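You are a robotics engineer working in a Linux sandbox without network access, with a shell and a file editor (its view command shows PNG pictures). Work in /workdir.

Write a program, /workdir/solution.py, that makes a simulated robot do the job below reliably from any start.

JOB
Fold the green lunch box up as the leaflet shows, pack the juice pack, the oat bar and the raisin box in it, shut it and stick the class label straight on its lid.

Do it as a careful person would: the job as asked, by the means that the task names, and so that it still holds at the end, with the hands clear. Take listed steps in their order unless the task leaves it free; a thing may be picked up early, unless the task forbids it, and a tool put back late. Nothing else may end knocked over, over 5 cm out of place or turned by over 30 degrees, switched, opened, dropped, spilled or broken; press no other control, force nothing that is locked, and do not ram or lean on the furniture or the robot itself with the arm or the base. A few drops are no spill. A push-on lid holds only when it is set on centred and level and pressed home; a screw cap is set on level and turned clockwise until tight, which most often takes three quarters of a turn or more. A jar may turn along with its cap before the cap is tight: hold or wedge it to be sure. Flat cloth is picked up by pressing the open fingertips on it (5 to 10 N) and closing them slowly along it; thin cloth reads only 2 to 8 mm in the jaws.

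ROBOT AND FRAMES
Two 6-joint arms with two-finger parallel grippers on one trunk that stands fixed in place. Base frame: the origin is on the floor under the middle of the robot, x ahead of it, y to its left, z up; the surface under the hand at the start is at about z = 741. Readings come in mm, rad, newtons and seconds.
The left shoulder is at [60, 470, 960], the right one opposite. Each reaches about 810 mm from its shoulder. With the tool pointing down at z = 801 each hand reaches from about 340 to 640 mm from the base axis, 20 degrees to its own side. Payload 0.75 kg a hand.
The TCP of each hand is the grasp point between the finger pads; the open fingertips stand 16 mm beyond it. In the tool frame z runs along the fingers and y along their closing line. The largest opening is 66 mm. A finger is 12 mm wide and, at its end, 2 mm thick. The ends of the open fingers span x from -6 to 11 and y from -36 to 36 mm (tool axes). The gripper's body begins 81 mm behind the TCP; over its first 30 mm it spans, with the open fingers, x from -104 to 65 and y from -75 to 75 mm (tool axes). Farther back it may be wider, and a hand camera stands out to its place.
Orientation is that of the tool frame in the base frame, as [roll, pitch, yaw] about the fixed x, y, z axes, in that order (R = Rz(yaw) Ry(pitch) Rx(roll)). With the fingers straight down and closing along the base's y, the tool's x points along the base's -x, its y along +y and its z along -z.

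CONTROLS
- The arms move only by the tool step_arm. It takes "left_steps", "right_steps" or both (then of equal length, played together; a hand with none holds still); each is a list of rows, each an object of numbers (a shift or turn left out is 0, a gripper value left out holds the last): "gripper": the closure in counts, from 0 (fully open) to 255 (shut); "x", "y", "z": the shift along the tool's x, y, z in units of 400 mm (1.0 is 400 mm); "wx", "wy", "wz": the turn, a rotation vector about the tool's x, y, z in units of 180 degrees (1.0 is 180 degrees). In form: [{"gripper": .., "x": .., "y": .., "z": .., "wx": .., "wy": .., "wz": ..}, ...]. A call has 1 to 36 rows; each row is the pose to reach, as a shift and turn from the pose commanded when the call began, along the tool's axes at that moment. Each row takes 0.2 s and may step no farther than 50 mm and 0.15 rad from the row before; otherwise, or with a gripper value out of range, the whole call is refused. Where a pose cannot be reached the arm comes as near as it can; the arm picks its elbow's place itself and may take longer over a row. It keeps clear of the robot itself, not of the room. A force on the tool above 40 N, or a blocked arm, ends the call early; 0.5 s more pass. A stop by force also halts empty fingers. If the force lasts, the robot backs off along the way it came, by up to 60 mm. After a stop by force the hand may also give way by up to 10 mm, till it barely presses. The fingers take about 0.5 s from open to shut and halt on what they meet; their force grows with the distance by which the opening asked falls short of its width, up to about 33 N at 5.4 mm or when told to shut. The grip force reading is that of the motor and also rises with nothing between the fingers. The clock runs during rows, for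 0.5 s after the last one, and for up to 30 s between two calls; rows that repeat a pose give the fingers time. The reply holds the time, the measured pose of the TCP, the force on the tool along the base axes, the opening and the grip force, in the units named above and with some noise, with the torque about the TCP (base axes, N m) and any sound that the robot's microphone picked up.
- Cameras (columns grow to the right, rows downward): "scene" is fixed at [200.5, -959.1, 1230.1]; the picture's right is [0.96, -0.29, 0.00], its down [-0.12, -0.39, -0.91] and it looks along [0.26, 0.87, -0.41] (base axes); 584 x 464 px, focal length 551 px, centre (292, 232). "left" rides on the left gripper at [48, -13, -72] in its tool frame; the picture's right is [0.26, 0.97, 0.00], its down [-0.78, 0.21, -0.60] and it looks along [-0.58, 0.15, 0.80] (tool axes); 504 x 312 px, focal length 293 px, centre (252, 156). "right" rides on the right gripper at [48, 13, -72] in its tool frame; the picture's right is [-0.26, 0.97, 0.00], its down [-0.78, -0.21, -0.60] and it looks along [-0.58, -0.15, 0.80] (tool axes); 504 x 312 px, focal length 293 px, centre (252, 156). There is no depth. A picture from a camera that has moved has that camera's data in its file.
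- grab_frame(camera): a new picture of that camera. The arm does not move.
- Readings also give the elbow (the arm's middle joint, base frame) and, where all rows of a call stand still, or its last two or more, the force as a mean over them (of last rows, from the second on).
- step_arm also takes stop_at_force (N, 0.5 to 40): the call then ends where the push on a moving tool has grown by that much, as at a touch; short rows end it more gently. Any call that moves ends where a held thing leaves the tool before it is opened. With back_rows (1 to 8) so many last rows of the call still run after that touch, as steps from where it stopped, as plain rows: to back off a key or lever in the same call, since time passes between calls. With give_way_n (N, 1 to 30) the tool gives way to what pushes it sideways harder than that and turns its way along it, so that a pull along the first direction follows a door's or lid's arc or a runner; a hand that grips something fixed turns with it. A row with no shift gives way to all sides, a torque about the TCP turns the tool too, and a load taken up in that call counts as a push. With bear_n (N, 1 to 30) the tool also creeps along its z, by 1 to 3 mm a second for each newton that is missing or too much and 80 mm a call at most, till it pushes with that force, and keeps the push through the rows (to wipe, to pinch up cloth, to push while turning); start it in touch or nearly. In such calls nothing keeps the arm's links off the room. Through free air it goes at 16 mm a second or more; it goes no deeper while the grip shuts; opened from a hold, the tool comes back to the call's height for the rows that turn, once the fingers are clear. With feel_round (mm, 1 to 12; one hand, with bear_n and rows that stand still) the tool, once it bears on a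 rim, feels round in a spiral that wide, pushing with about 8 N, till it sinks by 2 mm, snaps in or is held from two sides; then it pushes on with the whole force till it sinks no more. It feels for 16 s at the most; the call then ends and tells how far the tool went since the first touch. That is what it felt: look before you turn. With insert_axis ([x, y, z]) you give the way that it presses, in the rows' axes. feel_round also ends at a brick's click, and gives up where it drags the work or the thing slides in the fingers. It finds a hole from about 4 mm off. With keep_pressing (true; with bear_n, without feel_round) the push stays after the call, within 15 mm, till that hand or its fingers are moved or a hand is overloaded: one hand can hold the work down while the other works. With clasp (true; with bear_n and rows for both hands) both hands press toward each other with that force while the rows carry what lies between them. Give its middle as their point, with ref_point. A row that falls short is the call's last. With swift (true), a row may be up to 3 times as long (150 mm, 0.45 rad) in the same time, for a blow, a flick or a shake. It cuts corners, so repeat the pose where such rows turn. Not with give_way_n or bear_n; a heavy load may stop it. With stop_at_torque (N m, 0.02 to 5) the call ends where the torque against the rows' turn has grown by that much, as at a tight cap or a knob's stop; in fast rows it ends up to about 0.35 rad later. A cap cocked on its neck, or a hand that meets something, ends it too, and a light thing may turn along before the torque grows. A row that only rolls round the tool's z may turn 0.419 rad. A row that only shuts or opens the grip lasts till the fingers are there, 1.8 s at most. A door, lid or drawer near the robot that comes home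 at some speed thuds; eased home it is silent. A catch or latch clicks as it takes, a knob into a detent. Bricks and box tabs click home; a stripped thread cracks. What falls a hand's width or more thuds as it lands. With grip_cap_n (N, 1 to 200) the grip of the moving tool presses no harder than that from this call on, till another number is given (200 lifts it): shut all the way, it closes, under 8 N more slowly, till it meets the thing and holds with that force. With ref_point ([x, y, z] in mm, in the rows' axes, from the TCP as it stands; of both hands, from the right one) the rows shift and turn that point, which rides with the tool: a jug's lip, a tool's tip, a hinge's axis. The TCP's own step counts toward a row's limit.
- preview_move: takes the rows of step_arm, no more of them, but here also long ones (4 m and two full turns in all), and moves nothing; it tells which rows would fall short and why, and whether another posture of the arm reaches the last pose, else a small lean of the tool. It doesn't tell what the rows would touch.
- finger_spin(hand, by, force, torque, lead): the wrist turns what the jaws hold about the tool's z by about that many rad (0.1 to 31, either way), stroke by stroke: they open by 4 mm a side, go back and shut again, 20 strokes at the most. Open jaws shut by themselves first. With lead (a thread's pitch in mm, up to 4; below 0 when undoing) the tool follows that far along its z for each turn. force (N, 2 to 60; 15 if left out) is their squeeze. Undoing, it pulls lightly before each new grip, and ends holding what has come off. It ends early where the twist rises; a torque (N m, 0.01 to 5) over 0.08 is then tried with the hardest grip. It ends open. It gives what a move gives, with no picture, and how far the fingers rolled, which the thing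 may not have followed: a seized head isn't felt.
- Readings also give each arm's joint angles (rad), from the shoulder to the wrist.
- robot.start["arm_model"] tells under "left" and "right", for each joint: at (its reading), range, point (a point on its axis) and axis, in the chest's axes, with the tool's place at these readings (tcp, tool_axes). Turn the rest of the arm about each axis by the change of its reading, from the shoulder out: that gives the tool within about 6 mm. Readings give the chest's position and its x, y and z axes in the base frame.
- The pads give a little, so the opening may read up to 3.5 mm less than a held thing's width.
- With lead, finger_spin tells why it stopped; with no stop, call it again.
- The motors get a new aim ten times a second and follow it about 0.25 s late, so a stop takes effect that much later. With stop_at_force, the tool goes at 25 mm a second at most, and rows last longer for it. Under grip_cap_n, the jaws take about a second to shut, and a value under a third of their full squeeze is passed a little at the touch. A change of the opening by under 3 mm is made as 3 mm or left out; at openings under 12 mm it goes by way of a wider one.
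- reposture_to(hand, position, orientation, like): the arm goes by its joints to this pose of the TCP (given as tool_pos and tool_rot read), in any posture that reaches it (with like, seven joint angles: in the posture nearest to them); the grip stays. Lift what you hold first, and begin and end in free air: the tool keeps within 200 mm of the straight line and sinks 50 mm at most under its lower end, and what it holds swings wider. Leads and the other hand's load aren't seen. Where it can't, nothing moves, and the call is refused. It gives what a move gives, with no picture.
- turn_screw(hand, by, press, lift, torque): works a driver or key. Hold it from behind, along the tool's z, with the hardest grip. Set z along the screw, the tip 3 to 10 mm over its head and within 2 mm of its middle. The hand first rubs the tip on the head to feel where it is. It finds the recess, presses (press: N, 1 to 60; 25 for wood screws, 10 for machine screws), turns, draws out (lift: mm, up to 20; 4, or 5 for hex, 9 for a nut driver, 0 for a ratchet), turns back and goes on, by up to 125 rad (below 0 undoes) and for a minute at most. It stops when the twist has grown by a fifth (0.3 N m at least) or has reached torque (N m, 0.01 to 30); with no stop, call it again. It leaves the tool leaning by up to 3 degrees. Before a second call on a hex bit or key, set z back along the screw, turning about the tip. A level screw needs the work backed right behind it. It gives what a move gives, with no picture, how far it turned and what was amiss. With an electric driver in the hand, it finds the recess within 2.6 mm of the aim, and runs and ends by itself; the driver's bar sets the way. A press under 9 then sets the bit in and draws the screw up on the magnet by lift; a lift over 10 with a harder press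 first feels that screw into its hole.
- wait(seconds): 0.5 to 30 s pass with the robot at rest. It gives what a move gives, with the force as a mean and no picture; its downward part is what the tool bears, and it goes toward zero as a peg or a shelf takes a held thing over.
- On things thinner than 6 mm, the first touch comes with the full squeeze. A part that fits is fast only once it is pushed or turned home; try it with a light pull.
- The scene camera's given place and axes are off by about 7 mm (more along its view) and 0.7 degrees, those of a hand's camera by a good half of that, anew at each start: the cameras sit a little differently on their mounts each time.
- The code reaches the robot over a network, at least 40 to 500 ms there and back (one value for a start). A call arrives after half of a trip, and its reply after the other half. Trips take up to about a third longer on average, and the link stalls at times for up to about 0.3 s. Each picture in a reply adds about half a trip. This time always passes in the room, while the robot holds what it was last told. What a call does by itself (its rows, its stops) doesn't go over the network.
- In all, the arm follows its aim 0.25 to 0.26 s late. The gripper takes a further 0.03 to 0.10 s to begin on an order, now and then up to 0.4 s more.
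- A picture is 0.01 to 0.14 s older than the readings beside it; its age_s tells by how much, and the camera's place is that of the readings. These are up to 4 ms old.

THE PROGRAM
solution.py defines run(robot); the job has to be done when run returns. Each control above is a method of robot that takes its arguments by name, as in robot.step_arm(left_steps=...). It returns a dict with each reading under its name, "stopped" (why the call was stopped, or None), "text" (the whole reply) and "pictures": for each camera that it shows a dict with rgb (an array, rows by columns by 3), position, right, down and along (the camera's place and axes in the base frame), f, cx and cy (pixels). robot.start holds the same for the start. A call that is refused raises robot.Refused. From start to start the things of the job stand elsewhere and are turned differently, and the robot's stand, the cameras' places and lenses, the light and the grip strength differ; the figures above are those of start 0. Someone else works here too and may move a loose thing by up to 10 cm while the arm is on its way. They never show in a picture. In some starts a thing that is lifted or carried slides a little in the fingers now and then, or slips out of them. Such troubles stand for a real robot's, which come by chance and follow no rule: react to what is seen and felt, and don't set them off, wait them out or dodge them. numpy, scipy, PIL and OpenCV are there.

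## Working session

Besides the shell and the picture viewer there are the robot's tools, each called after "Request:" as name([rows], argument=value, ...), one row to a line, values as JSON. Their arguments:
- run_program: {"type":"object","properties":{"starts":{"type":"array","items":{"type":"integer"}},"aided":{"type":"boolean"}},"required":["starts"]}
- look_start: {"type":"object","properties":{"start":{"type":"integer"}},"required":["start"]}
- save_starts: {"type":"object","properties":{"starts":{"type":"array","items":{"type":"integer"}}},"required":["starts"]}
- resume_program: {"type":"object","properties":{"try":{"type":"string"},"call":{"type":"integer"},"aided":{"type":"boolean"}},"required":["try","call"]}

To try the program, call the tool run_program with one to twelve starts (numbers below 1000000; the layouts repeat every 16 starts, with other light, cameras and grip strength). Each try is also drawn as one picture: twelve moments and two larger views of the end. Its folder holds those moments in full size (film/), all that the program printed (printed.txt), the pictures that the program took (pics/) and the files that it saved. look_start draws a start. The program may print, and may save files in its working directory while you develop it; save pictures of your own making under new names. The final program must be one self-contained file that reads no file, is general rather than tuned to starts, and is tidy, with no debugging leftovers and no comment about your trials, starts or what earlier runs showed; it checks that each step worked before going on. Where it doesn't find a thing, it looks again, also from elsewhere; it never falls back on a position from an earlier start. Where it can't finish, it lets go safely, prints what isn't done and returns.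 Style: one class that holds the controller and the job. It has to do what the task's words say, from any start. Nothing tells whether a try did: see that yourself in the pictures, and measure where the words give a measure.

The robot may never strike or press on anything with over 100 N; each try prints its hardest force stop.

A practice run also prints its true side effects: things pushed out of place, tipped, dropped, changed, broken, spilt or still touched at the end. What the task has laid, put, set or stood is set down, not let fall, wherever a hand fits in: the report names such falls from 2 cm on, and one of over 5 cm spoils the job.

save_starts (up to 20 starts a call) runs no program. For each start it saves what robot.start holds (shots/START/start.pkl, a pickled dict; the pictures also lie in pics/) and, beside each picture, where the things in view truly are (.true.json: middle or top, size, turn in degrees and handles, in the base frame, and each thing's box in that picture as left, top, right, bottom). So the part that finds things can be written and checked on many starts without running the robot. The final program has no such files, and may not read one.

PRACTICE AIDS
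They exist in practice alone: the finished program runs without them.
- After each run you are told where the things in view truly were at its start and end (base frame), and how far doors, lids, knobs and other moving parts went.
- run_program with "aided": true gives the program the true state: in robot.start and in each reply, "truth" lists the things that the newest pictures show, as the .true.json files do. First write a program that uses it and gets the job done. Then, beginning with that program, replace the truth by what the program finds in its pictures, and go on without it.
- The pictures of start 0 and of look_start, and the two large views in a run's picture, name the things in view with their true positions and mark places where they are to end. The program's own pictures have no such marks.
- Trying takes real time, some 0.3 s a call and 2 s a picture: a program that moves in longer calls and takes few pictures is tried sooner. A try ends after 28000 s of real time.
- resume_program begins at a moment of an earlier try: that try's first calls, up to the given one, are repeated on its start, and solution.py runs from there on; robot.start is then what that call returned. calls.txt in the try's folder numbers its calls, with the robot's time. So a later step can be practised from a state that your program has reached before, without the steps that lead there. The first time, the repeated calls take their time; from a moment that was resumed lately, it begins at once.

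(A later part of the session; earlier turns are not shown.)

```bash
cd /workdir; cat > /tmp/e.py <<'E'
import sys; sys.path.insert(0,'/workdir/dev')
from ed import *
put('60','''
    def side_legs(self, side, flip, pitch, y, curl=140):
        """Curls a side wall up, bends its top under one fingertip, changes over to the other and pushes it down inside."""
        names = [f'{side} {part}' for part in ('outer', 'top', 'inner')]
        x, inner = SIDES[side], names[-1]
        keys = through((66, 4, 4, 0), (88, 17, 15, 0), (85, curl - 102, 17, 0), (75, 65, 12, 15), (62, 92, 6, 35), (56, 108, -4, 50),
                       (56, 108, -4, 60), (75, 88, 8, 80), (85, 78, 20, 103))
        legs = self.grip_legs(inner, (221 * x, y), 90 - x * (90 + pitch), flip,
                              [self.pose_of(inner, dict(zip(names, key))) for key in keys], keys[:, 3], depth=44 / cos(pitch))
        at = self.across(names[0], -x * (y + 44 * np.tan(np.radians(pitch))), flip, x * pitch, self.footing())

        def pushing(slope, out, lean, opening=None):
            tip = vec(-3, 62.5) + polar(out, 180 + slope)
            return at(tip, lean, opening or 4 - tip[0], INNER)

        del legs['leave']
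        legs['swap'] = [pushing(-8, 38, 78, 27), pushing(2, 38, 92, 27), pushing(4, 38, 104, 27), pushing(7, 38, 104, OPEN), pushing(12, 38, 78, OPEN)]
        legs['push'] = [pushing(22, 42, 84), pushing(38, 44, 90), pushing(55, 45, 90)]
        legs['squeeze'] = [at(vec(-3.4, 18), 90, 0)]
        legs['leave'] = [at(vec(4, height), 90, OPEN, OUTER) for height in (18, 110)]
        return legs
''')
E
python /tmp/e.py
python - <<'E'
s=open('/tmp/t.py').read()
s=s.replace("[('curl',L['lead'][:k],{}),('slack',L['lead'][k:k+5],dict(swing=4)),('slack',L['lead'][k+5:],{}),('swap',L['swap'],dict(stride=6))]","[('curl',L['lead'][:k],{})]+[('slack',L['lead'][i:i+4],dict(swing=4)) for i in range(k,len(L['lead']),4)]+[('swap',L['swap'][:3],dict(stride=6)),('swap',L['swap'][3:],dict(stride=6))]")
s=s.replace("-x*V['y'],V['flip']","-x*2,V['flip']").replace("for i in range(8):\n        if j.width()<10","for i in range(12):\n        if j.width()<10")
open('/tmp/t.py','w').write(s)
E
cat /tmp/t.py - > /tmp/a.py <<'E'
def test(j):
    j.cheat=True
    roll(j,'left',choices(pitch=(22,28),flip=(-1,1),y=(-15,)))
E
python dev/build.py 057 lid < /tmp/a.py; python dev/mock.py 12 | grep -v "^\(grip\|curl\|slack\|swap\|push\|lead\|enter\)"
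```

```text
resume 057_start12 206
START 12 cpu 1 pics 18
    -180     -90      0        90   now r 478 yaw -53
260 ##++..............+#################
310 ###+.............++#################
360 .+#+...........++#############......
410 ...+....++.....+############........
460 ........+++++..+####++++##+.........
510 ......+#####++.+##+.................
560 .......+#####+++....................
610 .........###++......................
660 ..........+.........................
begin 208 side_legs ['left'] left 22 -1 -15
== MARK ready 208 t 3.4 cpu 1
squeeze 238 w2.2 box [-4. -1.] 0 0 fr=77.6 ba=71.7 lfe=81.3 lbe=77.1 lo=52.1 lt=1.0 li=0.8 [-0.  1. -0.]
== MARK squeezed 238 t 22.8 cpu 2
== MARK closed 238 t 22.8 cpu 2
left 241 w66.0 box [-4. -1.] 0 0 fr=77.6 ba=71.7 lfe=81.3 lbe=77.1 lo=52.1 lt=1.0 li=0.8 [-0.  1. -0.]
== MARK end 241 t 24.0 cpu 2
```

Request:
resume_program(try="057_start12", call=206, aided=true)

```text
start 12: the program ran to its end; ended at 525 s after 59 calls; force stops 0; side effects: none; picture: runs/060_start12/film.png
truly, at the start (base frame, mm): green lunch box middle [413.0, 209.0, 737.0], turned -55.0 degrees; juice pack middle [436.0, -248.0, 750.0], turned -49.0 degrees; green lunch box inside top [416.0, 212.0, 738.0], turned -55.0 degrees; oat bar middle [576.0, -106.0, 744.0], turned 146.0 degrees; raisin box middle [448.0, -85.0, 744.0], turned 93.0 degrees; class label middle [435.0, 546.0, 811.0], turned -91.0 degrees; green lunch box left back ear middle [410.0, 353.0, 737.0], turned to 0.0 degrees (shut 90.0, open 0.0); green lunch box back wall middle [480.0, 257.0, 737.0], turned to -0.0 degrees (shut 90.0, open 0.0); green lunch box left outer wall middle [339.0, 313.0, 737.0], turned to -0.0 degrees (shut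 90.0, open 0.0); green lunch box left wall top middle [320.0, 340.0, 737.0], turned to 0.0 degrees (shut 90.0, open 0.0); green lunch box left lid wing middle [484.0, 393.0, 737.0], turned to 0.0 degrees (shut 90.0, open 0.0); green lunch box lid middle [547.0, 305.0, 737.0], turned to -0.0 degrees (shut 90.0, open 0.0); green lunch box right front ear middle [415.0, 65.0, 737.0], turned to -0.0 degrees (shut 90.0, open 0.0); green lunch box left inner wall middle [302.0, 365.0, 737.0], turned to 0.0 degrees (shut 90.0, open 0.0); green lunch box left front ear middle [277.0, 259.0, 737.0], turned to -0.0 degrees (shut 90.0, open 0.0); green lunch box front wall middle [345.0, 161.0, 737.0], turned to 0.0 degrees (shut 90.0, open 0.0)
truly, at the end (base frame, mm): green lunch box middle [354.0, 47.0, 737.0], turned -101.0 degrees; juice pack middle [436.0, -248.0, 750.0], turned -49.0 degrees; green lunch box inside top [358.0, 47.0, 738.0], turned -101.0 degrees; oat bar middle [576.0, -106.0, 744.0], turned 146.0 degrees; raisin box middle [448.0, -86.0, 744.0], turned 96.0 degrees; class label middle [435.0, 546.0, 811.0], turned -91.0 degrees; green lunch box left inner wall middle [382.0, 197.0, 810.0], turned to 9.9 degrees (shut 90.0, open 0.0); green lunch box left wall top middle [380.0, 187.0, 780.0], turned to 20.0 degrees (shut 90.0, open 0.0); green lunch box left lid wing middle [461.0, 137.0, 842.0], turned to -6.8 degrees (shut 90.0, open 0.0); green lunch box left back ear middle [415.0, 138.0, 771.0], turned to 76.9 degrees (shut 90.0, open 0.0); green lunch box left outer wall middle [376.0, 165.0, 757.0], turned to 43.3 degrees (shut 90.0, open 0.0); green lunch box left front ear middle [335.0, 151.0, 769.0], turned to 81.4 degrees (shut 90.0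, open 0.0); green lunch box lid middle [438.0, 32.0, 842.0], turned to 13.4 degrees (shut 90.0, open 0.0); green lunch box tuck flap middle [451.0, 29.0, 919.0], turned to 0.0 degrees (shut 90.0, open 0.0); green lunch box back wall middle [418.0, 35.0, 764.0], turned to 66.9 degrees (shut 90.0, open 0.0); green lunch box front wall middle [294.0, 59.0, 765.0], turned to 76.0 degrees (shut 90.0, open 0.0)
truly, parts that move: green lunch box left back ear turns from 90 (shut) to 0 (open) degrees: 0 at the start, 0 to 93.3 on the way, 76.9 at the end; green lunch box back wall turns from 90 (shut) to 0 (open) degrees: -0 at the start, -0 to 79.6 on the way, 66.9 at the end; green lunch box left outer wall turns from 90 (shut) to 0 (open) degrees: -0 at the start, -0 to 91.2 on the way, 43.3 at the end; green lunch box left wall top turns from 90 (shut) to 0 (open) degrees: 0 at the start, 0 to 38.1 on the way, 20 at the end; green lunch box left lid wing turns from 90 (shut) to 0 (open) degrees: 0 at the start, -6.8 to 0 on the way, -6.8 at the end; green lunch box lid turns from 90 (shut) to 0 (open) degrees: -0 at the start, -0 to 13.4 on the way, 13.4 at the end; green lunch box right front ear turns from 90 (shut) to 0 (open) degrees: -0 at the start, -1.2 to -0 on the way, -1.2 at the end; green lunch box left inner wall turns from 90 (shut) to 0 (open) degrees: 0 at the start, 0 to 26.5 on the way, 9.9 at the end
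```

```bash
cd /workdir; dev/o.sh
```

```text
# 060_start12
begin 208 side_legs ['left'] left 22 -1 -15
== MARK ready 208 t 413.2 cpu 1
grip 212 w1.8 box [-4.  1.] 1 0 fr=77.3 ba=70.2 lfe=82.0 lbe=79.1 lo=65.5 lt=3.9 li=3.9 [ 1. -0. -7.]
curl 214 w1.8 box [-7.  0.] 1 0 fr=76.3 ba=68.8 lfe=93.0 lbe=93.3 lo=91.1 lt=21.6 li=26.5 [-5. -5.  2.]
slack 216 w15.2 box [-4.  1.] 1 0 fr=76.3 ba=68.8 lfe=93.7 lbe=93.2 lo=91.2 lt=17.2 li=20.3 [ 7.  6. -3.]
slack 218 w27.5 box [-3.  0.] 1 0 fr=76.3 ba=68.8 lfe=89.8 lbe=90.7 lo=90.3 lt=13.1 li=16.0 [ 6.  6. -4.]
slack 220 w40.8 box [-1.  1.] 1 0 fr=76.3 ba=68.8 lfe=87.2 lbe=86.3 lo=82.7 lt=9.8 li=12.5 [ 5.  6. -4.]
slack 222 w51.8 box [7. 0.] 2 0 fr=76.3 ba=68.6 lfe=84.1 lbe=81.9 lo=72.8 lt=8.0 li=10.3 [ 5.  6. -5.]
slack 224 w57.0 box [27.  2.] 3 0 fr=76.2 ba=68.1 lfe=82.8 lbe=80.0 lo=69.0 lt=7.8 li=10.1 [ 5.  6. -4.]
slack 226 w57.0 box [38.  4.] 4 0 fr=76.2 ba=68.0 lfe=82.1 lbe=79.0 lo=67.1 lt=7.8 li=10.1 [ 5.  6. -4.]
swap 228 w27.0 box [54.  5.] 5 0 fr=76.1 ba=67.5 lfe=81.3 lbe=77.6 lo=64.7 lt=7.5 li=10.0 [-4. -5.  1.]
swap 230 w66.0 box [54.  5.] 5 0 fr=76.1 ba=67.5 lfe=81.3 lbe=77.1 lo=57.1 lt=7.5 li=10.0 [ 4.  7. -5.]
push 232 w46.0 box [54.  5.] 5 0 fr=76.1 ba=67.5 lfe=81.3 lbe=77.1 lo=57.1 lt=7.5 li=10.0 [-4. -5.  2.]
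push 234 w42.0 box [54.  5.] 5 0 fr=76.1 ba=67.5 lfe=81.3 lbe=77.1 lo=56.9 lt=7.5 li=10.0 [-4. -5.  2.]
push 236 w30.5 box [52.  5.] 4 0 fr=76.1 ba=67.5 lfe=81.2 lbe=77.0 lo=43.1 lt=14.1 li=16.7 [1. 0. 5.]
squeeze 238 w15.2 box [49.  2.] 2 0 fr=76.1 ba=67.2 lfe=81.2 lbe=77.0 lo=40.2 lt=38.1 li=10.4 [ 3. -3. 19.]
== MARK squeezed 238 t 449.3 cpu 2
wait 240 w15.2 box [49.  2.] 2 0 fr=76.1 ba=67.2 lfe=81.2 lbe=77.0 lo=40.3 lt=38.1 li=10.4 [ 2. -2. 17.]
wait 242 w15.0 box [49.  1.] 1 0 fr=76.1 ba=67.2 lfe=81.2 lbe=77.0 lo=40.3 lt=38.1 li=10.3 [ 3. -2. 17.]
wait 244 w15.0 box [49.  1.] 1 0 fr=76.1 ba=67.2 lfe=81.2 lbe=77.0 lo=40.4 lt=38.1 li=10.3 [ 3. -1. 17.]
wait 246 w15.0 box [49.  1.] 1 0 fr=76.1 ba=67.2 lfe=81.2 lbe=77.0 lo=40.4 lt=38.1 li=10.3 [ 2. -1. 16.]
wait 248 w15.0 box [49.  1.] 1 0 fr=76.1 ba=67.2 lfe=81.2 lbe=77.0 lo=40.4 lt=38.1 li=10.3 [ 3. -1. 16.]
wait 250 w15.0 box [49.  1.] 1 0 fr=76.1 ba=67.2 lfe=81.2 lbe=77.0 lo=40.4 lt=38.1 li=10.3 [ 3. -0. 16.]
wait 252 w15.0 box [49.  1.] 1 0 fr=76.1 ba=67.2 lfe=81.2 lbe=77.0 lo=40.4 lt=38.1 li=10.3 [ 2. -1. 16.]
wait 254 w15.0 box [49.  1.] 1 0 fr=76.1 ba=67.2 lfe=81.2 lbe=77.0 lo=40.4 lt=38.1 li=10.3 [ 3. -1. 16.]
wait 256 w14.8 box [48.  1.] 1 0 fr=76.1 ba=67.2 lfe=81.2 lbe=77.0 lo=40.4 lt=38.1 li=10.3 [ 3.  0. 16.]
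wait 258 w14.8 box [48.  1.] 1 0 fr=76.1 ba=67.2 lfe=81.2 lbe=77.0 lo=40.4 lt=38.1 li=10.3 [ 2. -0. 17.]
wait 260 w14.8 box [48.  1.] 1 0 fr=76.1 ba=67.2 lfe=81.2 lbe=77.0 lo=40.4 lt=38.1 li=10.2 [ 3. -1. 16.]
wait 262 w14.8 box [48.  1.] 1 0 fr=76.1 ba=67.2 lfe=81.2 lbe=77.0 lo=40.4 lt=38.1 li=10.2 [ 2. -1. 17.]
== MARK closed 262 t 522.1 cpu 3
left 265 w65.5 box [60. -1.] 2 0 fr=76.0 ba=66.9 lfe=81.4 lbe=76.9 lo=43.3 lt=20.0 li=9.9 [-1.  1. -5.]
== MARK end 265 t 524.3 cpu 3
```

```bash
cd /workdir; cat > /tmp/e.py <<'E'
import sys; sys.path.insert(0,'/workdir/dev')
from ed import *
put('60','''
    def side_legs(self, side, flip, pitch, y, curl=140):
        """Curls a side wall up by its edge, changes over to one fingertip on its back and pushes it down inside."""
        names = [f'{side} {part}' for part in ('outer', 'top', 'inner')]
        x, inner = SIDES[side], names[-1]
        keys = through((66, 4, 4, 0), (88, 17, 15, 0), (85, curl - 102, 17, 0), (85, 56, 24, 165 - curl), (85, 60, 35, 100))
        if self.angle(names[1]) > 25:
            keys = through((*map(self.angle, names), 0), (76, curl - 82, 6, 0), (82, 76, 7, 165 - curl), (85, 78, 17, 100))
        legs = self.grip_legs(inner, (221 * x, y), 90 - x * (90 + pitch), flip,
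                              [self.pose_of(inner, dict(zip(names, key))) for key in keys], keys[:, 3], depth=22)
        at = self.across(names[0], -x * y, flip, x * pitch, self.footing())

        def pushing(slope, out, lean, opening=None):
            tip = vec(-3, 62.5) + polar(out, 180 + slope)
            return at(tip, lean, opening or 4 - tip[0], INNER)

        del legs['leave']
        legs['swap'] = [pushing(0, 38, 78, 5), pushing(2, 38, 104, 5), pushing(7, 38, 104, OPEN), pushing(12, 38, 78, OPEN)]
        legs['push'] = [pushing(22, 42, 84), pushing(38, 44, 90), pushing(55, 45, 90)]
        legs['squeeze'] = [at(vec(-3.4, 18), 90, 0)]
        legs['leave'] = [at(vec(4, height), 90, OPEN, OUTER) for height in (18, 110)]
        return legs
''')
E
python /tmp/e.py
cat /tmp/t.py - > /tmp/a.py <<'E'
def test(j):
    j.cheat=True
    V=choices(peak=(100,),pitch=(0,-6,-12),flip=(-1,),along=(0,6))
    j.why(partial(j.top_legs,'left'),V,j.carried_by('left outer')+['lid','flap','left wing'])
E
python dev/build.py 057 lid < /tmp/a.py; python dev/mock.py 12 | grep -v "^\(grip\|curl\|slack\|swap\|push\|lead\|enter\)"
```

```text
resume 057_start12 206
START 12 cpu 0 pics 0
100 -6 -1 0 {'front': -5}
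100 -6 -1 6 {'front': 0}
100 -12 -1 0 {'front': -8}
100 -12 -1 6 {'front': -6}
    -180     -90      0        90   now r 478 yaw -53
260 ...++##########+....................
310 .....+##########....................
360 .......#########....................
410 ........########....................
460 .........####+++....................
510 ..........++........................
== MARK end 206 t 0.0 cpu 1
```

```bash
cd /workdir; sed -i "s/mk=partial(j.top_legs,side); mo=j.carried_by(side+' outer')/mk=partial(j.top_legs,side); mo=j.carried_by(side+' outer')+j.carried_by('lid')/" /tmp/t.py
cat /tmp/t.py - > /tmp/a.py <<'E'
def test(j):
    j.cheat=True
    top(j,'left',choices(peak=(100,),pitch=(-5,0),flip=(-1,),along=(7,0))); j.mark('topped')
    roll(j,'left',choices(pitch=(22,28),flip=(-1,1),y=(0,)))
E
python dev/build.py 057 lid < /tmp/a.py; python dev/mock.py 12 | grep  "^\(begin\|test\|slid\)"
```

```text
resume 057_start12 206
begin 208 top_legs ['left'] left 100 -5 -1 7
begin 226 side_legs ['left'] left 22 -1 0
```

Request:
resume_program(try="057_start12", call=206, aided=true)

```text
start 12: the program ran to its end; ended at 549 s after 76 calls; force stops 0; side effects: none; picture: runs/061_start12/film.png
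truly, at the start (base frame, mm): green lunch box middle [413.0, 209.0, 737.0], turned -55.0 degrees; juice pack middle [436.0, -248.0, 750.0], turned -49.0 degrees; green lunch box inside top [416.0, 212.0, 738.0], turned -55.0 degrees; oat bar middle [576.0, -106.0, 744.0], turned 146.0 degrees; raisin box middle [448.0, -85.0, 744.0], turned 93.0 degrees; class label middle [435.0, 546.0, 811.0], turned -91.0 degrees; green lunch box left back ear middle [410.0, 353.0, 737.0], turned to 0.0 degrees (shut 90.0, open 0.0); green lunch box back wall middle [480.0, 257.0, 737.0], turned to -0.0 degrees (shut 90.0, open 0.0); green lunch box left outer wall middle [339.0, 313.0, 737.0], turned to -0.0 degrees (shut 90.0, open 0.0); green lunch box left wall top middle [320.0, 340.0, 737.0], turned to 0.0 degrees (shut 90.0, open 0.0); green lunch box left lid wing middle [484.0, 393.0, 737.0], turned to 0.0 degrees (shut 90.0, open 0.0); green lunch box lid middle [547.0, 305.0, 737.0], turned to -0.0 degrees (shut 90.0, open 0.0); green lunch box right front ear middle [415.0, 65.0, 737.0], turned to -0.0 degrees (shut 90.0, open 0.0); green lunch box left inner wall middle [302.0, 365.0, 737.0], turned to 0.0 degrees (shut 90.0, open 0.0); green lunch box left front ear middle [277.0, 259.0, 737.0], turned to -0.0 degrees (shut 90.0, open 0.0); green lunch box front wall middle [345.0, 161.0, 737.0], turned to 0.0 degrees (shut 90.0, open 0.0)
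truly, at the end (base frame, mm): green lunch box middle [359.0, 84.0, 737.0], turned -103.0 degrees; juice pack middle [436.0, -248.0, 750.0], turned -49.0 degrees; green lunch box inside top [363.0, 83.0, 738.0], turned -103.0 degrees; oat bar middle [576.0, -106.0, 744.0], turned 146.0 degrees; raisin box middle [448.0, -86.0, 744.0], turned 96.0 degrees; class label middle [435.0, 546.0, 811.0], turned -91.0 degrees; green lunch box left inner wall middle [382.0, 183.0, 803.0], turned to 67.0 degrees (shut 90.0, open 0.0); green lunch box left wall top middle [388.0, 209.0, 790.0], turned to 34.8 degrees (shut 90.0, open 0.0); green lunch box left lid wing middle [475.0, 168.0, 841.0], turned to -6.9 degrees (shut 90.0, open 0.0); green lunch box left back ear middle [425.0, 172.0, 771.0], turned to 77.2 degrees (shut 90.0, open 0.0); green lunch box left front ear middle [344.0, 189.0, 770.0], turned to 81.4 degrees (shut 90.0, open 0.0); green lunch box left outer wall middle [385.0, 195.0, 762.0], turned to 58.2 degrees (shut 90.0, open 0.0); green lunch box lid middle [448.0, 64.0, 841.0], turned to 8.2 degrees (shut 90.0, open 0.0); green lunch box tuck flap middle [468.0, 59.0, 916.0], turned to 0.0 degrees (shut 90.0, open 0.0); green lunch box front wall middle [300.0, 98.0, 765.0], turned to 75.2 degrees (shut 90.0, open 0.0); green lunch box back wall middle [423.0, 69.0, 764.0], turned to 66.6 degrees (shut 90.0, open 0.0)
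truly, parts that move: green lunch box left back ear turns from 90 (shut) to 0 (open) degrees: 0 at the start, 0 to 96.6 on the way, 77.2 at the end; green lunch box back wall turns from 90 (shut) to 0 (open) degrees: -0 at the start, -0 to 71.7 on the way, 66.6 at the end; green lunch box left outer wall turns from 90 (shut) to 0 (open) degrees: -0 at the start, -0 to 91.4 on the way, 58.2 at the end; green lunch box left wall top turns from 90 (shut) to 0 (open) degrees: 0 at the start, 0 to 69.2 on the way, 34.8 at the end; green lunch box left lid wing turns from 90 (shut) to 0 (open) degrees: 0 at the start, -6.9 to 0 on the way, -6.9 at the end; green lunch box lid turns from 90 (shut) to 0 (open) degrees: -0 at the start, -0 to 13.4 on the way, 8.2 at the end; green lunch box right front ear turns from 90 (shut) to 0 (open) degrees: -0 at the start, -0 to -0 on the way, -0 at the end; green lunch box left inner wall turns from 90 (shut) to 0 (open) degrees: 0 at the start, 0 to 112.4 on the way, 67 at the end
```

```bash
cd /workdir; dev/o.sh
```

```text
# 061_start12
begin 208 top_legs ['left'] left 100 -5 -1 7
enter 211 w30.0 box [-4. -0.] 0 0 fr=77.6 ba=71.7 lfe=81.3 lbe=77.1 lo=52.1 lt=1.0 li=0.8 [-1. -1.  2.]
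grip 214 w2.2 box [-4. -0.] 0 0 fr=77.6 ba=71.5 lfe=81.2 lbe=77.1 lo=51.8 lt=0.4 li=0.8 [-0. -2.  1.]
lead 217 w2.0 box [-1. -5.] -2 1 fr=75.9 ba=55.5 lfe=82.7 lbe=76.9 lo=69.1 lt=69.2 li=1.6 [-4. -5.  4.]
lead 220 w2.2 box [-7. -1.] -1 1 fr=75.5 ba=54.1 lfe=81.3 lbe=77.0 lo=54.3 lt=48.3 li=1.3 [ 3.  7. -2.]
   now fr=76 ba=55 li=8 lfe=81 lbe=77 lo=54 lt=38 lw=-7
== MARK topped 224 t 432.9 cpu 3
begin 226 side_legs ['left'] left 22 -1 0
== MARK ready 226 t 436.9 cpu 3
grip 230 w1.8 box [-4.  1.] 0 0 fr=75.5 ba=54.7 lfe=81.3 lbe=77.0 lo=54.6 lt=37.0 li=0.7 [-3. -5.  2.]
curl 232 w1.8 box [-4. -2.] -1 0 fr=74.9 ba=54.8 lfe=84.9 lbe=80.8 lo=76.5 lt=57.2 li=5.8 [-7. -5.  2.]
slack 234 w13.5 box [-3. -0.] -1 0 fr=74.9 ba=54.5 lfe=88.0 lbe=89.5 lo=85.6 lt=53.5 li=18.2 [-7. -5.  6.]
slack 236 w22.0 box [-3. -0.] -1 0 fr=74.9 ba=54.9 lfe=89.8 lbe=93.1 lo=88.5 lt=51.1 li=24.6 [6. 4. 1.]
slack 238 w28.5 box [-3. -0.] -1 0 fr=74.9 ba=55.4 lfe=93.5 lbe=95.0 lo=90.0 lt=50.7 li=29.3 [6. 4. 1.]
slack 240 w31.5 box [-3. -0.] -1 0 fr=74.9 ba=56.1 lfe=96.3 lbe=96.3 lo=91.2 lt=50.0 li=36.0 [4. 5. 1.]
slack 242 w31.5 box [-3. -0.] -1 0 fr=74.9 ba=56.4 lfe=96.8 lbe=96.6 lo=91.4 lt=49.7 li=38.7 [4. 6. 2.]
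swap 244 w65.8 box [  2. -10.] 0 0 fr=74.9 ba=57.9 lfe=87.9 lbe=89.0 lo=85.1 lt=55.1 li=44.0 [6. 5. 0.]
swap 246 w65.8 box [  2. -10.] 0 0 fr=74.9 ba=58.3 lfe=87.6 lbe=87.7 lo=84.5 lt=53.6 li=50.9 [ 3.  4. -0.]
push 248 w45.8 box [-3. -9.] 0 0 fr=74.9 ba=59.0 lfe=90.9 lbe=91.8 lo=89.1 lt=48.5 li=67.2 [-4. -4.  4.]
push 250 w41.8 box [-4. -9.] 0 0 fr=74.9 ba=59.6 lfe=89.0 lbe=90.0 lo=88.4 lt=44.5 li=84.9 [-3. -3.  5.]
  ! 251 stopped in row 2 (left hand): the held thing left the tool
push 253 w32.0 box [-1. -7.] 0 0 fr=74.9 ba=60.4 lfe=89.4 lbe=89.9 lo=89.1 lt=38.3 li=101.6 [-2. -3.  8.]
squeeze 255 w26.5 box [ 1. -6.] -1 0 fr=74.9 ba=60.9 lfe=90.0 lbe=89.9 lo=89.5 lt=34.1 li=110.6 [ 1. -6. 23.]
== MARK squeezed 255 t 473.3 cpu 4
wait 257 w26.0 box [ 1. -6.] -1 0 fr=74.9 ba=61.6 lfe=90.0 lbe=89.8 lo=89.6 lt=33.3 li=111.8 [ 2. -4. 22.]
wait 259 w26.0 box [ 1. -6.] -1 0 fr=74.9 ba=62.2 lfe=89.4 lbe=89.3 lo=89.4 lt=33.7 li=111.8 [ 1. -4. 20.]
wait 261 w25.8 box [ 1. -6.] -1 0 fr=74.9 ba=62.8 lfe=89.2 lbe=89.1 lo=89.3 lt=33.9 li=111.8 [-0. -4. 19.]
wait 263 w25.8 box [ 1. -6.] -1 0 fr=74.9 ba=63.3 lfe=89.2 lbe=89.1 lo=89.3 lt=34.0 li=111.8 [ 1. -4. 20.]
wait 265 w25.8 box [ 1. -6.] -1 0 fr=75.0 ba=63.8 lfe=89.3 lbe=89.1 lo=89.3 lt=34.1 li=111.8 [ 2. -4. 18.]
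wait 267 w25.8 box [ 1. -6.] -1 0 fr=75.0 ba=64.2 lfe=89.3 lbe=89.1 lo=89.3 lt=34.1 li=111.8 [ 1. -3. 17.]
wait 269 w25.2 box [ 1. -6.] -1 0 fr=75.0 ba=64.7 lfe=89.3 lbe=89.1 lo=89.4 lt=34.1 li=112.4 [ 2. -3. 18.]
wait 271 w25.0 box [ 0. -5.] -1 0 fr=75.1 ba=65.1 lfe=89.4 lbe=89.2 lo=89.4 lt=34.2 li=112.4 [ 2. -3. 18.]
wait 273 w25.0 box [ 0. -5.] -1 0 fr=75.1 ba=65.6 lfe=89.4 lbe=89.2 lo=89.4 lt=34.3 li=112.4 [ 1. -2. 17.]
wait 275 w25.0 box [ 0. -5.] -1 0 fr=75.2 ba=66.1 lfe=89.5 lbe=89.2 lo=89.4 lt=34.4 li=112.3 [ 2. -3. 17.]
wait 277 w25.0 box [ 0. -5.] -1 0 fr=75.2 ba=66.6 lfe=89.6 lbe=89.2 lo=89.5 lt=34.4 li=112.2 [ 2. -2. 16.]
wait 279 w25.0 box [ 0. -5.] -1 0 fr=75.2 ba=67.1 lfe=89.6 lbe=89.2 lo=89.5 lt=34.5 li=112.1 [ 1. -2. 18.]
== MARK closed 279 t 546.0 cpu 5
left 282 w66.0 box [24. -3.] 0 0 fr=75.2 ba=66.6 lfe=81.4 lbe=77.2 lo=58.2 lt=34.8 li=67.0 [ 1.  0. -5.]
== MARK end 282 t 548.3 cpu 5
```

```bash
cd /workdir; cat /tmp/t.py - > /tmp/a.py <<'E'
def test(j):
    side='left'
    for i in range(12):
        if j.width()<10: break
        j.reply=j.robot.wait(seconds=10); st(j,'wait',side,cam=False)
    j.mark('closed')
    if 7<j.width()<10: pump(j,side,8)
E
python dev/build.py 061 closed < /tmp/a.py
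```

```text
resume 061_start12 279
```

Request:
resume_program(try="061_start12", call=279, aided=true)

```text
start 12: the program ran to its end; ended at 704 s after 60 calls; force stops 0; side effects: lunch box left side is still touched; lunch box left inner is still touched; picture: runs/062_start12/film.png
truly, at the start (base frame, mm): green lunch box middle [413.0, 209.0, 737.0], turned -55.0 degrees; juice pack middle [436.0, -248.0, 750.0], turned -49.0 degrees; green lunch box inside top [416.0, 212.0, 738.0], turned -55.0 degrees; oat bar middle [576.0, -106.0, 744.0], turned 146.0 degrees; raisin box middle [448.0, -85.0, 744.0], turned 93.0 degrees; class label middle [435.0, 546.0, 811.0], turned -91.0 degrees; green lunch box left back ear middle [410.0, 353.0, 737.0], turned to 0.0 degrees (shut 90.0, open 0.0); green lunch box back wall middle [480.0, 257.0, 737.0], turned to -0.0 degrees (shut 90.0, open 0.0); green lunch box left outer wall middle [339.0, 313.0, 737.0], turned to -0.0 degrees (shut 90.0, open 0.0); green lunch box left wall top middle [320.0, 340.0, 737.0], turned to 0.0 degrees (shut 90.0, open 0.0); green lunch box left lid wing middle [484.0, 393.0, 737.0], turned to 0.0 degrees (shut 90.0, open 0.0); green lunch box lid middle [547.0, 305.0, 737.0], turned to -0.0 degrees (shut 90.0, open 0.0); green lunch box right front ear middle [415.0, 65.0, 737.0], turned to -0.0 degrees (shut 90.0, open 0.0); green lunch box left inner wall middle [302.0, 365.0, 737.0], turned to 0.0 degrees (shut 90.0, open 0.0); green lunch box left front ear middle [277.0, 259.0, 737.0], turned to -0.0 degrees (shut 90.0, open 0.0); green lunch box front wall middle [345.0, 161.0, 737.0], turned to 0.0 degrees (shut 90.0, open 0.0)
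truly, at the end (base frame, mm): green lunch box middle [372.0, 106.0, 740.0], turned -103.0 degrees; juice pack middle [436.0, -248.0, 750.0], turned -49.0 degrees; green lunch box inside top [376.0, 105.0, 742.0], turned -103.0 degrees; oat bar middle [576.0, -106.0, 744.0], turned 146.0 degrees; raisin box middle [448.0, -86.0, 744.0], turned 96.0 degrees; class label middle [435.0, 546.0, 811.0], turned -91.0 degrees; green lunch box left inner wall middle [392.0, 192.0, 776.0], turned to 117.2 degrees (shut 90.0, open 0.0); green lunch box left outer wall middle [394.0, 200.0, 772.0], turned to 90.1 degrees (shut 90.0, open 0.0); green lunch box left wall top middle [393.0, 196.0, 803.0], turned to 57.4 degrees (shut 90.0, open 0.0); green lunch box left front ear middle [359.0, 205.0, 774.0], turned to 89.7 degrees (shut 90.0, open 0.0); green lunch box left back ear middle [427.0, 189.0, 774.0], turned to 89.7 degrees (shut 90.0, open 0.0); green lunch box left lid wing middle [460.0, 192.0, 854.0], turned to -6.9 degrees (shut 90.0, open 0.0); green lunch box front wall middle [315.0, 118.0, 769.0], turned to 80.9 degrees (shut 90.0, open 0.0); green lunch box back wall middle [429.0, 91.0, 769.0], turned to 80.9 degrees (shut 90.0, open 0.0); green lunch box lid middle [433.0, 88.0, 850.0], turned to 8.4 degrees (shut 90.0, open 0.0); green lunch box tuck flap middle [434.0, 85.0, 928.0], turned to 0.0 degrees (shut 90.0, open 0.0)
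truly, parts that move: green lunch box left back ear turns from 90 (shut) to 0 (open) degrees: 0 at the start, 0 to 96.6 on the way, 89.7 at the end; green lunch box back wall turns from 90 (shut) to 0 (open) degrees: -0 at the start, -0 to 81.3 on the way, 80.9 at the end; green lunch box left outer wall turns from 90 (shut) to 0 (open) degrees: -0 at the start, -0 to 91.4 on the way, 90.1 at the end; green lunch box left wall top turns from 90 (shut) to 0 (open) degrees: 0 at the start, 0 to 69.2 on the way, 57.4 at the end; green lunch box left lid wing turns from 90 (shut) to 0 (open) degrees: 0 at the start, -6.9 to 0 on the way, -6.9 at the end; green lunch box lid turns from 90 (shut) to 0 (open) degrees: -0 at the start, -0 to 13.4 on the way, 8.4 at the end; green lunch box right front ear turns from 90 (shut) to 0 (open) degrees: -0 at the start, -0 to -0 on the way, -0 at the end; green lunch box left inner wall turns from 90 (shut) to 0 (open) degrees: 0 at the start, 0 to 122.7 on the way, 117.2 at the end
```

```bash
cd /workdir; dev/o.sh
```

```text
# 062_start12
wait 281 w25.2 box [ 0. -5.] -1 0 fr=75.2 ba=68.1 lfe=89.8 lbe=89.3 lo=89.5 lt=34.5 li=111.9 [ 1. -3. 18.]
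wait 283 w25.0 box [ 0. -5.] -1 0 fr=75.2 ba=69.3 lfe=89.6 lbe=89.2 lo=89.5 lt=34.7 li=112.0 [ 1. -3. 17.]
wait 285 w25.0 box [ 0. -5.] -1 0 fr=75.3 ba=70.9 lfe=89.4 lbe=89.2 lo=89.4 lt=34.6 li=112.5 [ 1. -2. 17.]
wait 287 w22.8 box [ 0. -5.] -1 0 fr=75.6 ba=73.0 lfe=89.3 lbe=89.3 lo=89.5 lt=36.6 li=113.8 [-1. -5. 18.]
wait 289 w19.2 box [ 0. -5.] -1 0 fr=76.6 ba=76.0 lfe=89.4 lbe=89.4 lo=89.6 lt=42.7 li=115.0 [-1. -5. 17.]
wait 291 w8.5 box [ 0. -5.] -1 1 fr=79.5 ba=79.6 lfe=90.0 lbe=90.0 lo=90.5 lt=55.2 li=122.7 [-1. -2. 12.]
== MARK closed 291 t 612.4 cpu 1
ease 293 w13.2 box [-3. -6.] -1 0 fr=79.8 ba=79.8 lfe=89.9 lbe=89.9 lo=90.3 lt=51.6 li=120.1 [-4. -6.  6.]
lean 296 w10.5 box [ 1. -4.] 0 0 fr=80.8 ba=80.7 lfe=90.0 lbe=90.0 lo=90.4 lt=61.2 li=118.4 [-0.  4. 16.]
ease 299 w12.2 box [-0. -3.] -1 1 fr=80.7 ba=80.7 lfe=89.9 lbe=89.9 lo=90.3 lt=55.5 li=119.3 [ 3.  5. -6.]
lean 302 w10.8 box [ 1. -4.] 1 0 fr=81.1 ba=81.1 lfe=90.0 lbe=90.0 lo=90.4 lt=63.6 li=116.1 [0. 2. 8.]
ease 305 w15.5 box [-2. -2.] -1 1 fr=80.7 ba=80.7 lfe=89.5 lbe=89.5 lo=89.9 lt=54.6 li=115.9 [4. 6. 0.]
lean 308 w11.0 box [ 2. -2.] 1 0 fr=81.2 ba=81.3 lfe=90.0 lbe=90.0 lo=90.5 lt=65.6 li=114.2 [-1. -1. 10.]
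ease 311 w14.0 box [-2. -0.] 0 0 fr=80.8 ba=80.8 lfe=89.6 lbe=89.6 lo=90.0 lt=55.6 li=116.7 [ 4.  5. -4.]
lean 314 w11.0 box [ 0. -1.] 0 0 fr=81.2 ba=81.2 lfe=90.0 lbe=90.0 lo=90.4 lt=64.1 li=115.7 [-0.  1. 10.]
ease 317 w12.2 box [-2. -0.] -1 1 fr=80.9 ba=80.9 lfe=89.5 lbe=89.5 lo=89.8 lt=56.2 li=114.5 [ 4.  6. -4.]
lean 320 w11.0 box [-1. -1.] 1 0 fr=81.3 ba=81.3 lfe=90.0 lbe=90.0 lo=90.5 lt=64.8 li=115.0 [-3. -1. 11.]
ease 323 w14.5 box [-2. -0.] -1 1 fr=80.8 ba=80.8 lfe=89.5 lbe=89.5 lo=90.0 lt=55.4 li=116.5 [4. 6. 0.]
lean 326 w11.0 box [ 0. -1.] 1 0 fr=81.1 ba=81.1 lfe=90.0 lbe=90.0 lo=90.4 lt=63.6 li=116.2 [-3. -3. 10.]
ease 329 w12.2 box [-1. -0.] -1 1 fr=80.7 ba=80.7 lfe=89.8 lbe=89.8 lo=90.3 lt=55.9 li=118.7 [ 2.  5. -5.]
lean 332 w11.0 box [-0.  1.] 0 0 fr=81.2 ba=81.2 lfe=90.0 lbe=90.0 lo=90.5 lt=64.4 li=115.4 [-3. -3. 12.]
ease 335 w8.5 box [0. 3.] 0 1 fr=80.8 ba=80.8 lfe=89.9 lbe=89.9 lo=90.4 lt=59.2 li=120.3 [ 3.  5. -6.]
lean 338 w10.5 box [2. 3.] 1 0 fr=81.1 ba=81.2 lfe=90.0 lbe=90.0 lo=90.4 lt=63.8 li=116.0 [1. 1. 9.]
== MARK end 339 t 704.0 cpu 2
```

```bash
cd /workdir; cat /tmp/t.py - > /tmp/a.py <<'E'
def test(j):
    def z(): return 'z%.0f'%(apply(inv(j.footing())@j.tool(),TIP)[2])
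    for pitch,h in ((22,26),(22,26),(22,26),(22,14),(22,14),(0,30),(0,30),(0,18)):
        def at(p,l,w,f=0): return j.across('left outer',-2,-1,-pitch,j.footing())(vec(*p),l,w,f)
        mv(j,[at((-5,h),90,14)],dwell=1); st(j,'ease',cam=False)
        mv(j,[at((-3,h),90,0)],dwell=2); st(j,'shut',cam=False)
        mv(j,[at((-3,h),102,0)],swing=0.7,dwell=10,push=14); st(j,'lean%d'%pitch+z(),cam=False)
        mv(j,[at((-5,h),102,18)],dwell=1)
        if j.robot.truth['front wall']['now']>85: break
E
python dev/build.py 047 closed < /tmp/a.py
```

```text
resume 047_start12 205
```

Request:
resume_program(try="047_start12", call=205, aided=true)

```text
start 12: the program ran to its end; ended at 451 s after 28 calls; force stops 0; side effects: none; picture: runs/063_start12/film.png
truly, at the start (base frame, mm): green lunch box middle [413.0, 209.0, 737.0], turned -55.0 degrees; juice pack middle [436.0, -248.0, 750.0], turned -49.0 degrees; green lunch box inside top [416.0, 212.0, 738.0], turned -55.0 degrees; oat bar middle [576.0, -106.0, 744.0], turned 146.0 degrees; raisin box middle [448.0, -85.0, 744.0], turned 93.0 degrees; class label middle [435.0, 546.0, 811.0], turned -91.0 degrees; green lunch box left back ear middle [410.0, 353.0, 737.0], turned to 0.0 degrees (shut 90.0, open 0.0); green lunch box back wall middle [480.0, 257.0, 737.0], turned to -0.0 degrees (shut 90.0, open 0.0); green lunch box left outer wall middle [339.0, 313.0, 737.0], turned to -0.0 degrees (shut 90.0, open 0.0); green lunch box left wall top middle [320.0, 340.0, 737.0], turned to 0.0 degrees (shut 90.0, open 0.0); green lunch box left lid wing middle [484.0, 393.0, 737.0], turned to 0.0 degrees (shut 90.0, open 0.0); green lunch box lid middle [547.0, 305.0, 737.0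], turned to -0.0 degrees (shut 90.0, open 0.0); green lunch box right front ear middle [415.0, 65.0, 737.0], turned to -0.0 degrees (shut 90.0, open 0.0); green lunch box left inner wall middle [302.0, 365.0, 737.0], turned to 0.0 degrees (shut 90.0, open 0.0); green lunch box left front ear middle [277.0, 259.0, 737.0], turned to -0.0 degrees (shut 90.0, open 0.0); green lunch box front wall middle [345.0, 161.0, 737.0], turned to 0.0 degrees (shut 90.0, open 0.0)
truly, at the end (base frame, mm): green lunch box middle [379.0, 199.0, 737.0], turned -84.0 degrees; juice pack middle [436.0, -248.0, 750.0], turned -49.0 degrees; green lunch box inside top [383.0, 200.0, 738.0], turned -84.0 degrees; oat bar middle [576.0, -106.0, 744.0], turned 146.0 degrees; raisin box middle [448.0, -85.0, 744.0], turned 93.0 degrees; class label middle [435.0, 546.0, 811.0], turned -91.0 degrees; green lunch box left inner wall middle [370.0, 290.0, 768.0], turned to 100.0 degrees (shut 90.0, open 0.0); green lunch box left outer wall middle [369.0, 298.0, 766.0], turned to 89.6 degrees (shut 90.0, open 0.0); green lunch box left wall top middle [369.0, 294.0, 796.0], turned to 79.1 degrees (shut 90.0, open 0.0); green lunch box left back ear middle [448.0, 325.0, 743.0], turned to 15.0 degrees (shut 90.0, open 0.0); green lunch box front wall middle [323.0, 194.0, 765.0], turned to 86.9 degrees (shut 90.0, open 0.0); green lunch box back wall middle [461.0, 208.0, 737.0], turned to -0.0 degrees (shut 90.0, open 0.0); green lunch box left lid wing middle [532.0, 323.0, 737.0], turned to 1.2 degrees (shut 90.0, open 0.0); green lunch box lid middle [542.0, 216.0, 737.0], turned to -0.0 degrees (shut 90.0, open 0.0); green lunch box right front ear middle [335.0, 76.0, 764.0], turned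 to -1.2 degrees (shut 90.0, open 0.0); green lunch box right outer wall middle [391.0, 73.0, 737.0], turned to 0.2 degrees (shut 90.0, open 0.0)
truly, parts that move: green lunch box left back ear turns from 90 (shut) to 0 (open) degrees: 0 at the start, 0 to 15 on the way, 15 at the end; green lunch box back wall turns from 90 (shut) to 0 (open) degrees: -0 at the start, -0.1 to 0.2 on the way, -0 at the end; green lunch box left outer wall turns from 90 (shut) to 0 (open) degrees: -0 at the start, -0 to 90.5 on the way, 89.6 at the end; green lunch box left wall top turns from 90 (shut) to 0 (open) degrees: 0 at the start, 0 to 80.5 on the way, 79.1 at the end; green lunch box left lid wing turns from 90 (shut) to 0 (open) degrees: 0 at the start, 0 to 1.3 on the way, 1.2 at the end; green lunch box lid turns from 90 (shut) to 0 (open) degrees: -0 at the start, -0 to 0.7 on the way, -0 at the end; green lunch box right front ear turns from 90 (shut) to 0 (open) degrees: -0 at the start, -1.2 to -0 on the way, -1.2 at the end; green lunch box left inner wall turns from 90 (shut) to 0 (open) degrees: 0 at the start, 0 to 120.3 on the way, 100 at the end
```

```bash
cd /workdir; dev/o.sh
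```

```text
# 063_start12
ease 207 w14.5 box [-2. 12.] 2 2 fr=81.0 ba=0.1 lfe=89.5 lbe=15.0 lo=89.7 lt=59.8 li=112.0 [1. 3. 0.]
shut 209 w8.5 box [-1. 10.] 1 2 fr=81.1 ba=0.2 lfe=89.8 lbe=15.0 lo=90.3 lt=62.7 li=117.0 [ 5.  3. -0.]
lean22z30 211 w10.2 box [-0.  9.] 1 1 fr=81.7 ba=0.1 lfe=90.0 lbe=15.0 lo=90.5 lt=69.3 li=110.8 [-1. -1.  6.]
ease 214 w13.0 box [2. 9.] -1 0 fr=81.3 ba=-0.1 lfe=89.4 lbe=15.0 lo=89.7 lt=61.1 li=111.1 [ 6.  4. -4.]
shut 216 w8.2 box [ 1. 10.] 0 0 fr=81.3 ba=0.0 lfe=89.7 lbe=15.0 lo=90.2 lt=64.1 li=115.7 [ 5.  3. -0.]
lean22z34 218 w10.8 box [ 1. 11.] 0 0 fr=82.0 ba=0.0 lfe=90.0 lbe=15.0 lo=90.5 lt=72.4 li=107.8 [-2. -3. 21.]
ease 221 w15.2 box [ 2. 12.] -1 0 fr=81.6 ba=-0.1 lfe=89.7 lbe=15.0 lo=90.2 lt=65.1 li=115.1 [ 2.  3. -0.]
shut 223 w8.0 box [ 1. 14.] 0 0 fr=81.6 ba=0.1 lfe=89.6 lbe=15.0 lo=90.1 lt=65.6 li=114.3 [5. 3. 0.]
lean22z32 225 w10.8 box [-0. 14.] 0 0 fr=82.3 ba=0.0 lfe=89.6 lbe=15.0 lo=90.5 lt=76.7 li=103.7 [-0.  1. 12.]
ease 228 w13.8 box [ 3. 14.] 0 0 fr=82.3 ba=-0.0 lfe=89.6 lbe=15.0 lo=89.8 lt=71.2 li=107.8 [ 5.  4. -5.]
shut 230 w8.2 box [ 1. 14.] 0 0 fr=82.3 ba=0.1 lfe=89.6 lbe=15.0 lo=89.9 lt=71.7 li=108.5 [6. 4. 1.]
  ! 231 heard: click, click
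lean22z22 232 w11.0 box [ 3. 15.] 0 0 fr=82.9 ba=0.0 lfe=89.6 lbe=15.0 lo=90.5 lt=80.5 li=99.9 [-4. -2. 18.]
== MARK end 233 t 451.1 cpu 1
```

```bash
cd /workdir; cat /tmp/t.py - > /tmp/a.py <<'E'
def test(j):
    def at(p,l,w,f=0,pitch=22): return j.across('left outer',0,-1,-pitch,j.footing())(vec(*p),l,w,f)
    def z(): return apply(inv(j.footing())@j.tool(),TIP)[2]
    def s(t): st(j,t+' z%.1f'%z(),cam=False)
    s('start')
    mv(j,[at((-4,18),90,14)],dwell=2,push=1); s('ease')
    mv(j,[at((-4,1.5),90,14)],stride=4,dwell=2,push=6); s('floor'); z0=z()
    for h in (4,6,8,10,12,14):
        mv(j,[at((-4,h),90,14)]); 
        if z()>z0+5: break
    s('up')
    mv(j,[at((-4,h),90,0)],dwell=2); s('shut')
    push=20
    mv(j,[at((-4,h),90,0)],dwell=3,push=push); s('push')
    mv(j,[at((-4,h),99,0)],swing=0.7,push=push); s('lean')
    for i in range(10):
        for k in range(4):
            f=norm(j.reply['left_contact_force'])
            if f>28: break
            push+=min(31-f,8); mv(j,[at((-4,h),99,0)],dwell=2,push=push)
        j.reply=j.robot.wait(seconds=6); s('wait p%d'%push)
        if j.robot.truth['front wall']['now']>83: break
    mv(j,[at((-4,h),99,20)],dwell=3,push=10); s('ease')
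E
python dev/build.py 062 closed < /tmp/a.py
```

```text
resume 062_start12 291
```

Request:
resume_program(try="062_start12", call=291, aided=true)

```text
start 12: the program ran to its end; ended at 705 s after 40 calls; force stops 1, the hardest at 51 N; side effects: lunch box is still touched; lunch box left inner is still touched; lunch box lid is still touched; picture: runs/064_start12/film.png
truly, at the start (base frame, mm): green lunch box middle [413.0, 209.0, 737.0], turned -55.0 degrees; juice pack middle [436.0, -248.0, 750.0], turned -49.0 degrees; green lunch box inside top [416.0, 212.0, 738.0], turned -55.0 degrees; oat bar middle [576.0, -106.0, 744.0], turned 146.0 degrees; raisin box middle [448.0, -85.0, 744.0], turned 93.0 degrees; class label middle [435.0, 546.0, 811.0], turned -91.0 degrees; green lunch box left back ear middle [410.0, 353.0, 737.0], turned to 0.0 degrees (shut 90.0, open 0.0); green lunch box back wall middle [480.0, 257.0, 737.0], turned to -0.0 degrees (shut 90.0, open 0.0); green lunch box left outer wall middle [339.0, 313.0, 737.0], turned to -0.0 degrees (shut 90.0, open 0.0); green lunch box left wall top middle [320.0, 340.0, 737.0], turned to 0.0 degrees (shut 90.0, open 0.0); green lunch box left lid wing middle [484.0, 393.0, 737.0], turned to 0.0 degrees (shut 90.0, open 0.0); green lunch box lid middle [547.0, 305.0, 737.0], turned to -0.0 degrees (shut 90.0, open 0.0); green lunch box right front ear middle [415.0, 65.0, 737.0], turned to -0.0 degrees (shut 90.0, open 0.0); green lunch box left inner wall middle [302.0, 365.0, 737.0], turned to 0.0 degrees (shut 90.0, open 0.0); green lunch box left front ear middle [277.0, 259.0, 737.0], turned to -0.0 degrees (shut 90.0, open 0.0); green lunch box front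 wall middle [345.0, 161.0, 737.0], turned to 0.0 degrees (shut 90.0, open 0.0)
truly, at the end (base frame, mm): green lunch box middle [361.0, 109.0, 737.0], turned -102.0 degrees; juice pack middle [436.0, -248.0, 750.0], turned -49.0 degrees; green lunch box inside top [365.0, 108.0, 738.0], turned -102.0 degrees; oat bar middle [576.0, -106.0, 744.0], turned 146.0 degrees; raisin box middle [448.0, -86.0, 744.0], turned 96.0 degrees; green lunch box left outer wall middle [381.0, 205.0, 766.0], turned to 90.1 degrees (shut 90.0, open 0.0); green lunch box left inner wall middle [380.0, 198.0, 769.0], turned to 114.9 degrees (shut 90.0, open 0.0); green lunch box left back ear middle [415.0, 194.0, 768.0], turned to 89.6 degrees (shut 90.0, open 0.0); green lunch box left wall top middle [381.0, 202.0, 796.0], turned to 63.0 degrees (shut 90.0, open 0.0); green lunch box left front ear middle [347.0, 209.0, 768.0], turned to 89.6 degrees (shut 90.0, open 0.0); green lunch box back wall middle [418.0, 97.0, 766.0], turned to 81.4 degrees (shut 90.0, open 0.0); green lunch box left lid wing middle [451.0, 200.0, 847.0], turned to -6.9 degrees (shut 90.0, open 0.0); green lunch box front wall middle [304.0, 121.0, 765.0], turned to 81.6 degrees (shut 90.0, open 0.0); green lunch box lid middle [426.0, 95.0, 846.0], turned to 3.9 degrees (shut 90.0, open 0.0); green lunch box tuck flap middle [433.0, 93.0, 924.0], turned to 0.0 degrees (shut 90.0, open 0.0); green lunch box right back ear middle [393.0, -19.0, 764.0], turned to -0.6 degrees (shut 90.0, open 0.0)
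truly, parts that move: green lunch box left back ear turns from 90 (shut) to 0 (open) degrees: 0 at the start, 0 to 90 on the way, 89.6 at the end; green lunch box back wall turns from 90 (shut) to 0 (open) degrees: -0 at the start, -0 to 81.5 on the way, 81.4 at the end; green lunch box left outer wall turns from 90 (shut) to 0 (open) degrees: -0 at the start, -0 to 90.5 on the way, 90.1 at the end; green lunch box left wall top turns from 90 (shut) to 0 (open) degrees: 0 at the start, 0 to 66.6 on the way, 63 at the end; green lunch box left lid wing turns from 90 (shut) to 0 (open) degrees: 0 at the start, -6.9 to 0 on the way, -6.9 at the end; green lunch box lid turns from 90 (shut) to 0 (open) degrees: -0 at the start, -0 to 8.1 on the way, 3.9 at the end; green lunch box right front ear turns from 90 (shut) to 0 (open) degrees: -0 at the start, -1.1 to -0 on the way, -1.1 at the end; green lunch box left inner wall turns from 90 (shut) to 0 (open) degrees: 0 at the start, 0 to 122.8 on the way, 114.9 at the end
```

```bash
cd /workdir; dev/o.sh
```

```text
# 064_start12
start z34.9 292 w8.5 box [ 0. -5.] -1 1 fr=79.6 ba=79.7 lfe=90.0 lbe=90.0 lo=90.5 lt=55.7 li=122.8 [-1. -2. 12.]
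ease z29.8 294 w13.0 box [-3. -6.] -1 0 fr=79.9 ba=79.9 lfe=89.9 lbe=89.9 lo=90.3 lt=52.4 li=120.0 [-3. -1.  6.]
floor z10.1 296 w13.0 box [-4. -5.] 0 0 fr=80.1 ba=80.1 lfe=89.9 lbe=89.9 lo=90.3 lt=55.2 li=120.1 [-2. -1.  4.]
up z15.4 299 w12.8 box [-1. -5.] 0 1 fr=80.3 ba=80.3 lfe=89.9 lbe=89.9 lo=90.3 lt=55.7 li=119.7 [ 0.  2. -6.]
shut z16.7 301 w8.0 box [ 1. -4.] 0 1 fr=80.4 ba=80.4 lfe=89.9 lbe=89.9 lo=90.4 lt=58.9 li=120.6 [ 1.  1. -1.]
push z10.5 303 w8.0 box [ -2. -11.] 0 1 fr=80.5 ba=80.5 lfe=89.9 lbe=89.9 lo=90.4 lt=59.4 li=120.1 [ 2.  3. 10.]
lean z9.2 305 w9.5 box [ 0. -9.] 0 0 fr=81.0 ba=81.0 lfe=90.0 lbe=90.0 lo=90.5 lt=63.8 li=116.0 [-5. -6. 11.]
wait p42 z8.0 310 w9.5 box [ 0. -9.] 0 0 fr=81.4 ba=81.3 lfe=90.0 lbe=90.0 lo=90.4 lt=64.6 li=115.3 [-5. -3. 27.]
wait p49 z8.0 314 w9.5 box [ 0. -9.] 0 0 fr=81.6 ba=81.4 lfe=90.0 lbe=90.0 lo=90.5 lt=65.7 li=114.2 [-7. -5. 30.]
wait p49 z8.0 316 w9.5 box [ 0. -9.] 0 0 fr=81.7 ba=81.5 lfe=90.0 lbe=90.0 lo=90.5 lt=65.8 li=114.0 [-7. -4. 29.]
wait p49 z8.0 318 w9.5 box [ 0. -9.] 0 0 fr=81.7 ba=81.5 lfe=90.0 lbe=90.0 lo=90.4 lt=66.0 li=113.9 [-6. -5. 29.]
wait p49 z8.0 320 w9.5 box [ 0. -9.] 1 0 fr=81.7 ba=81.5 lfe=90.0 lbe=90.0 lo=90.4 lt=66.1 li=113.8 [-6. -4. 29.]
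wait p49 z7.9 322 w9.5 box [ 0. -9.] 1 0 fr=81.7 ba=81.5 lfe=90.0 lbe=90.0 lo=90.4 lt=66.2 li=113.7 [-6. -5. 30.]
wait p49 z7.9 324 w9.5 box [ 0. -9.] 1 0 fr=81.8 ba=81.5 lfe=90.0 lbe=90.0 lo=90.4 lt=66.3 li=113.6 [-6. -3. 30.]
wait p49 z7.9 326 w9.5 box [ 0. -9.] 1 0 fr=81.8 ba=81.5 lfe=90.0 lbe=90.0 lo=90.4 lt=66.4 li=113.5 [-6. -4. 30.]
wait p49 z7.9 328 w9.5 box [ 0. -9.] 1 0 fr=81.8 ba=81.5 lfe=90.0 lbe=90.0 lo=90.4 lt=66.5 li=113.4 [-6. -4. 30.]
wait p49 z7.9 330 w9.5 box [ 0. -9.] 1 0 fr=81.8 ba=81.5 lfe=90.0 lbe=90.0 lo=90.4 lt=66.6 li=113.3 [-5. -4. 30.]
  ! 331 stopped in row 2 (left hand): the force on the tool passed its limit at 51 N (the readings are from after the 
test:1319 mv:1279 move:1205 move:323 drive:298 Setback('stopped in row 2 (left hand): the force on the tool passed its limit at 51 N (the readings are from after the stop); the commanded pose is now the measured one')
== MARK end 331 t 705.0 cpu 2
```

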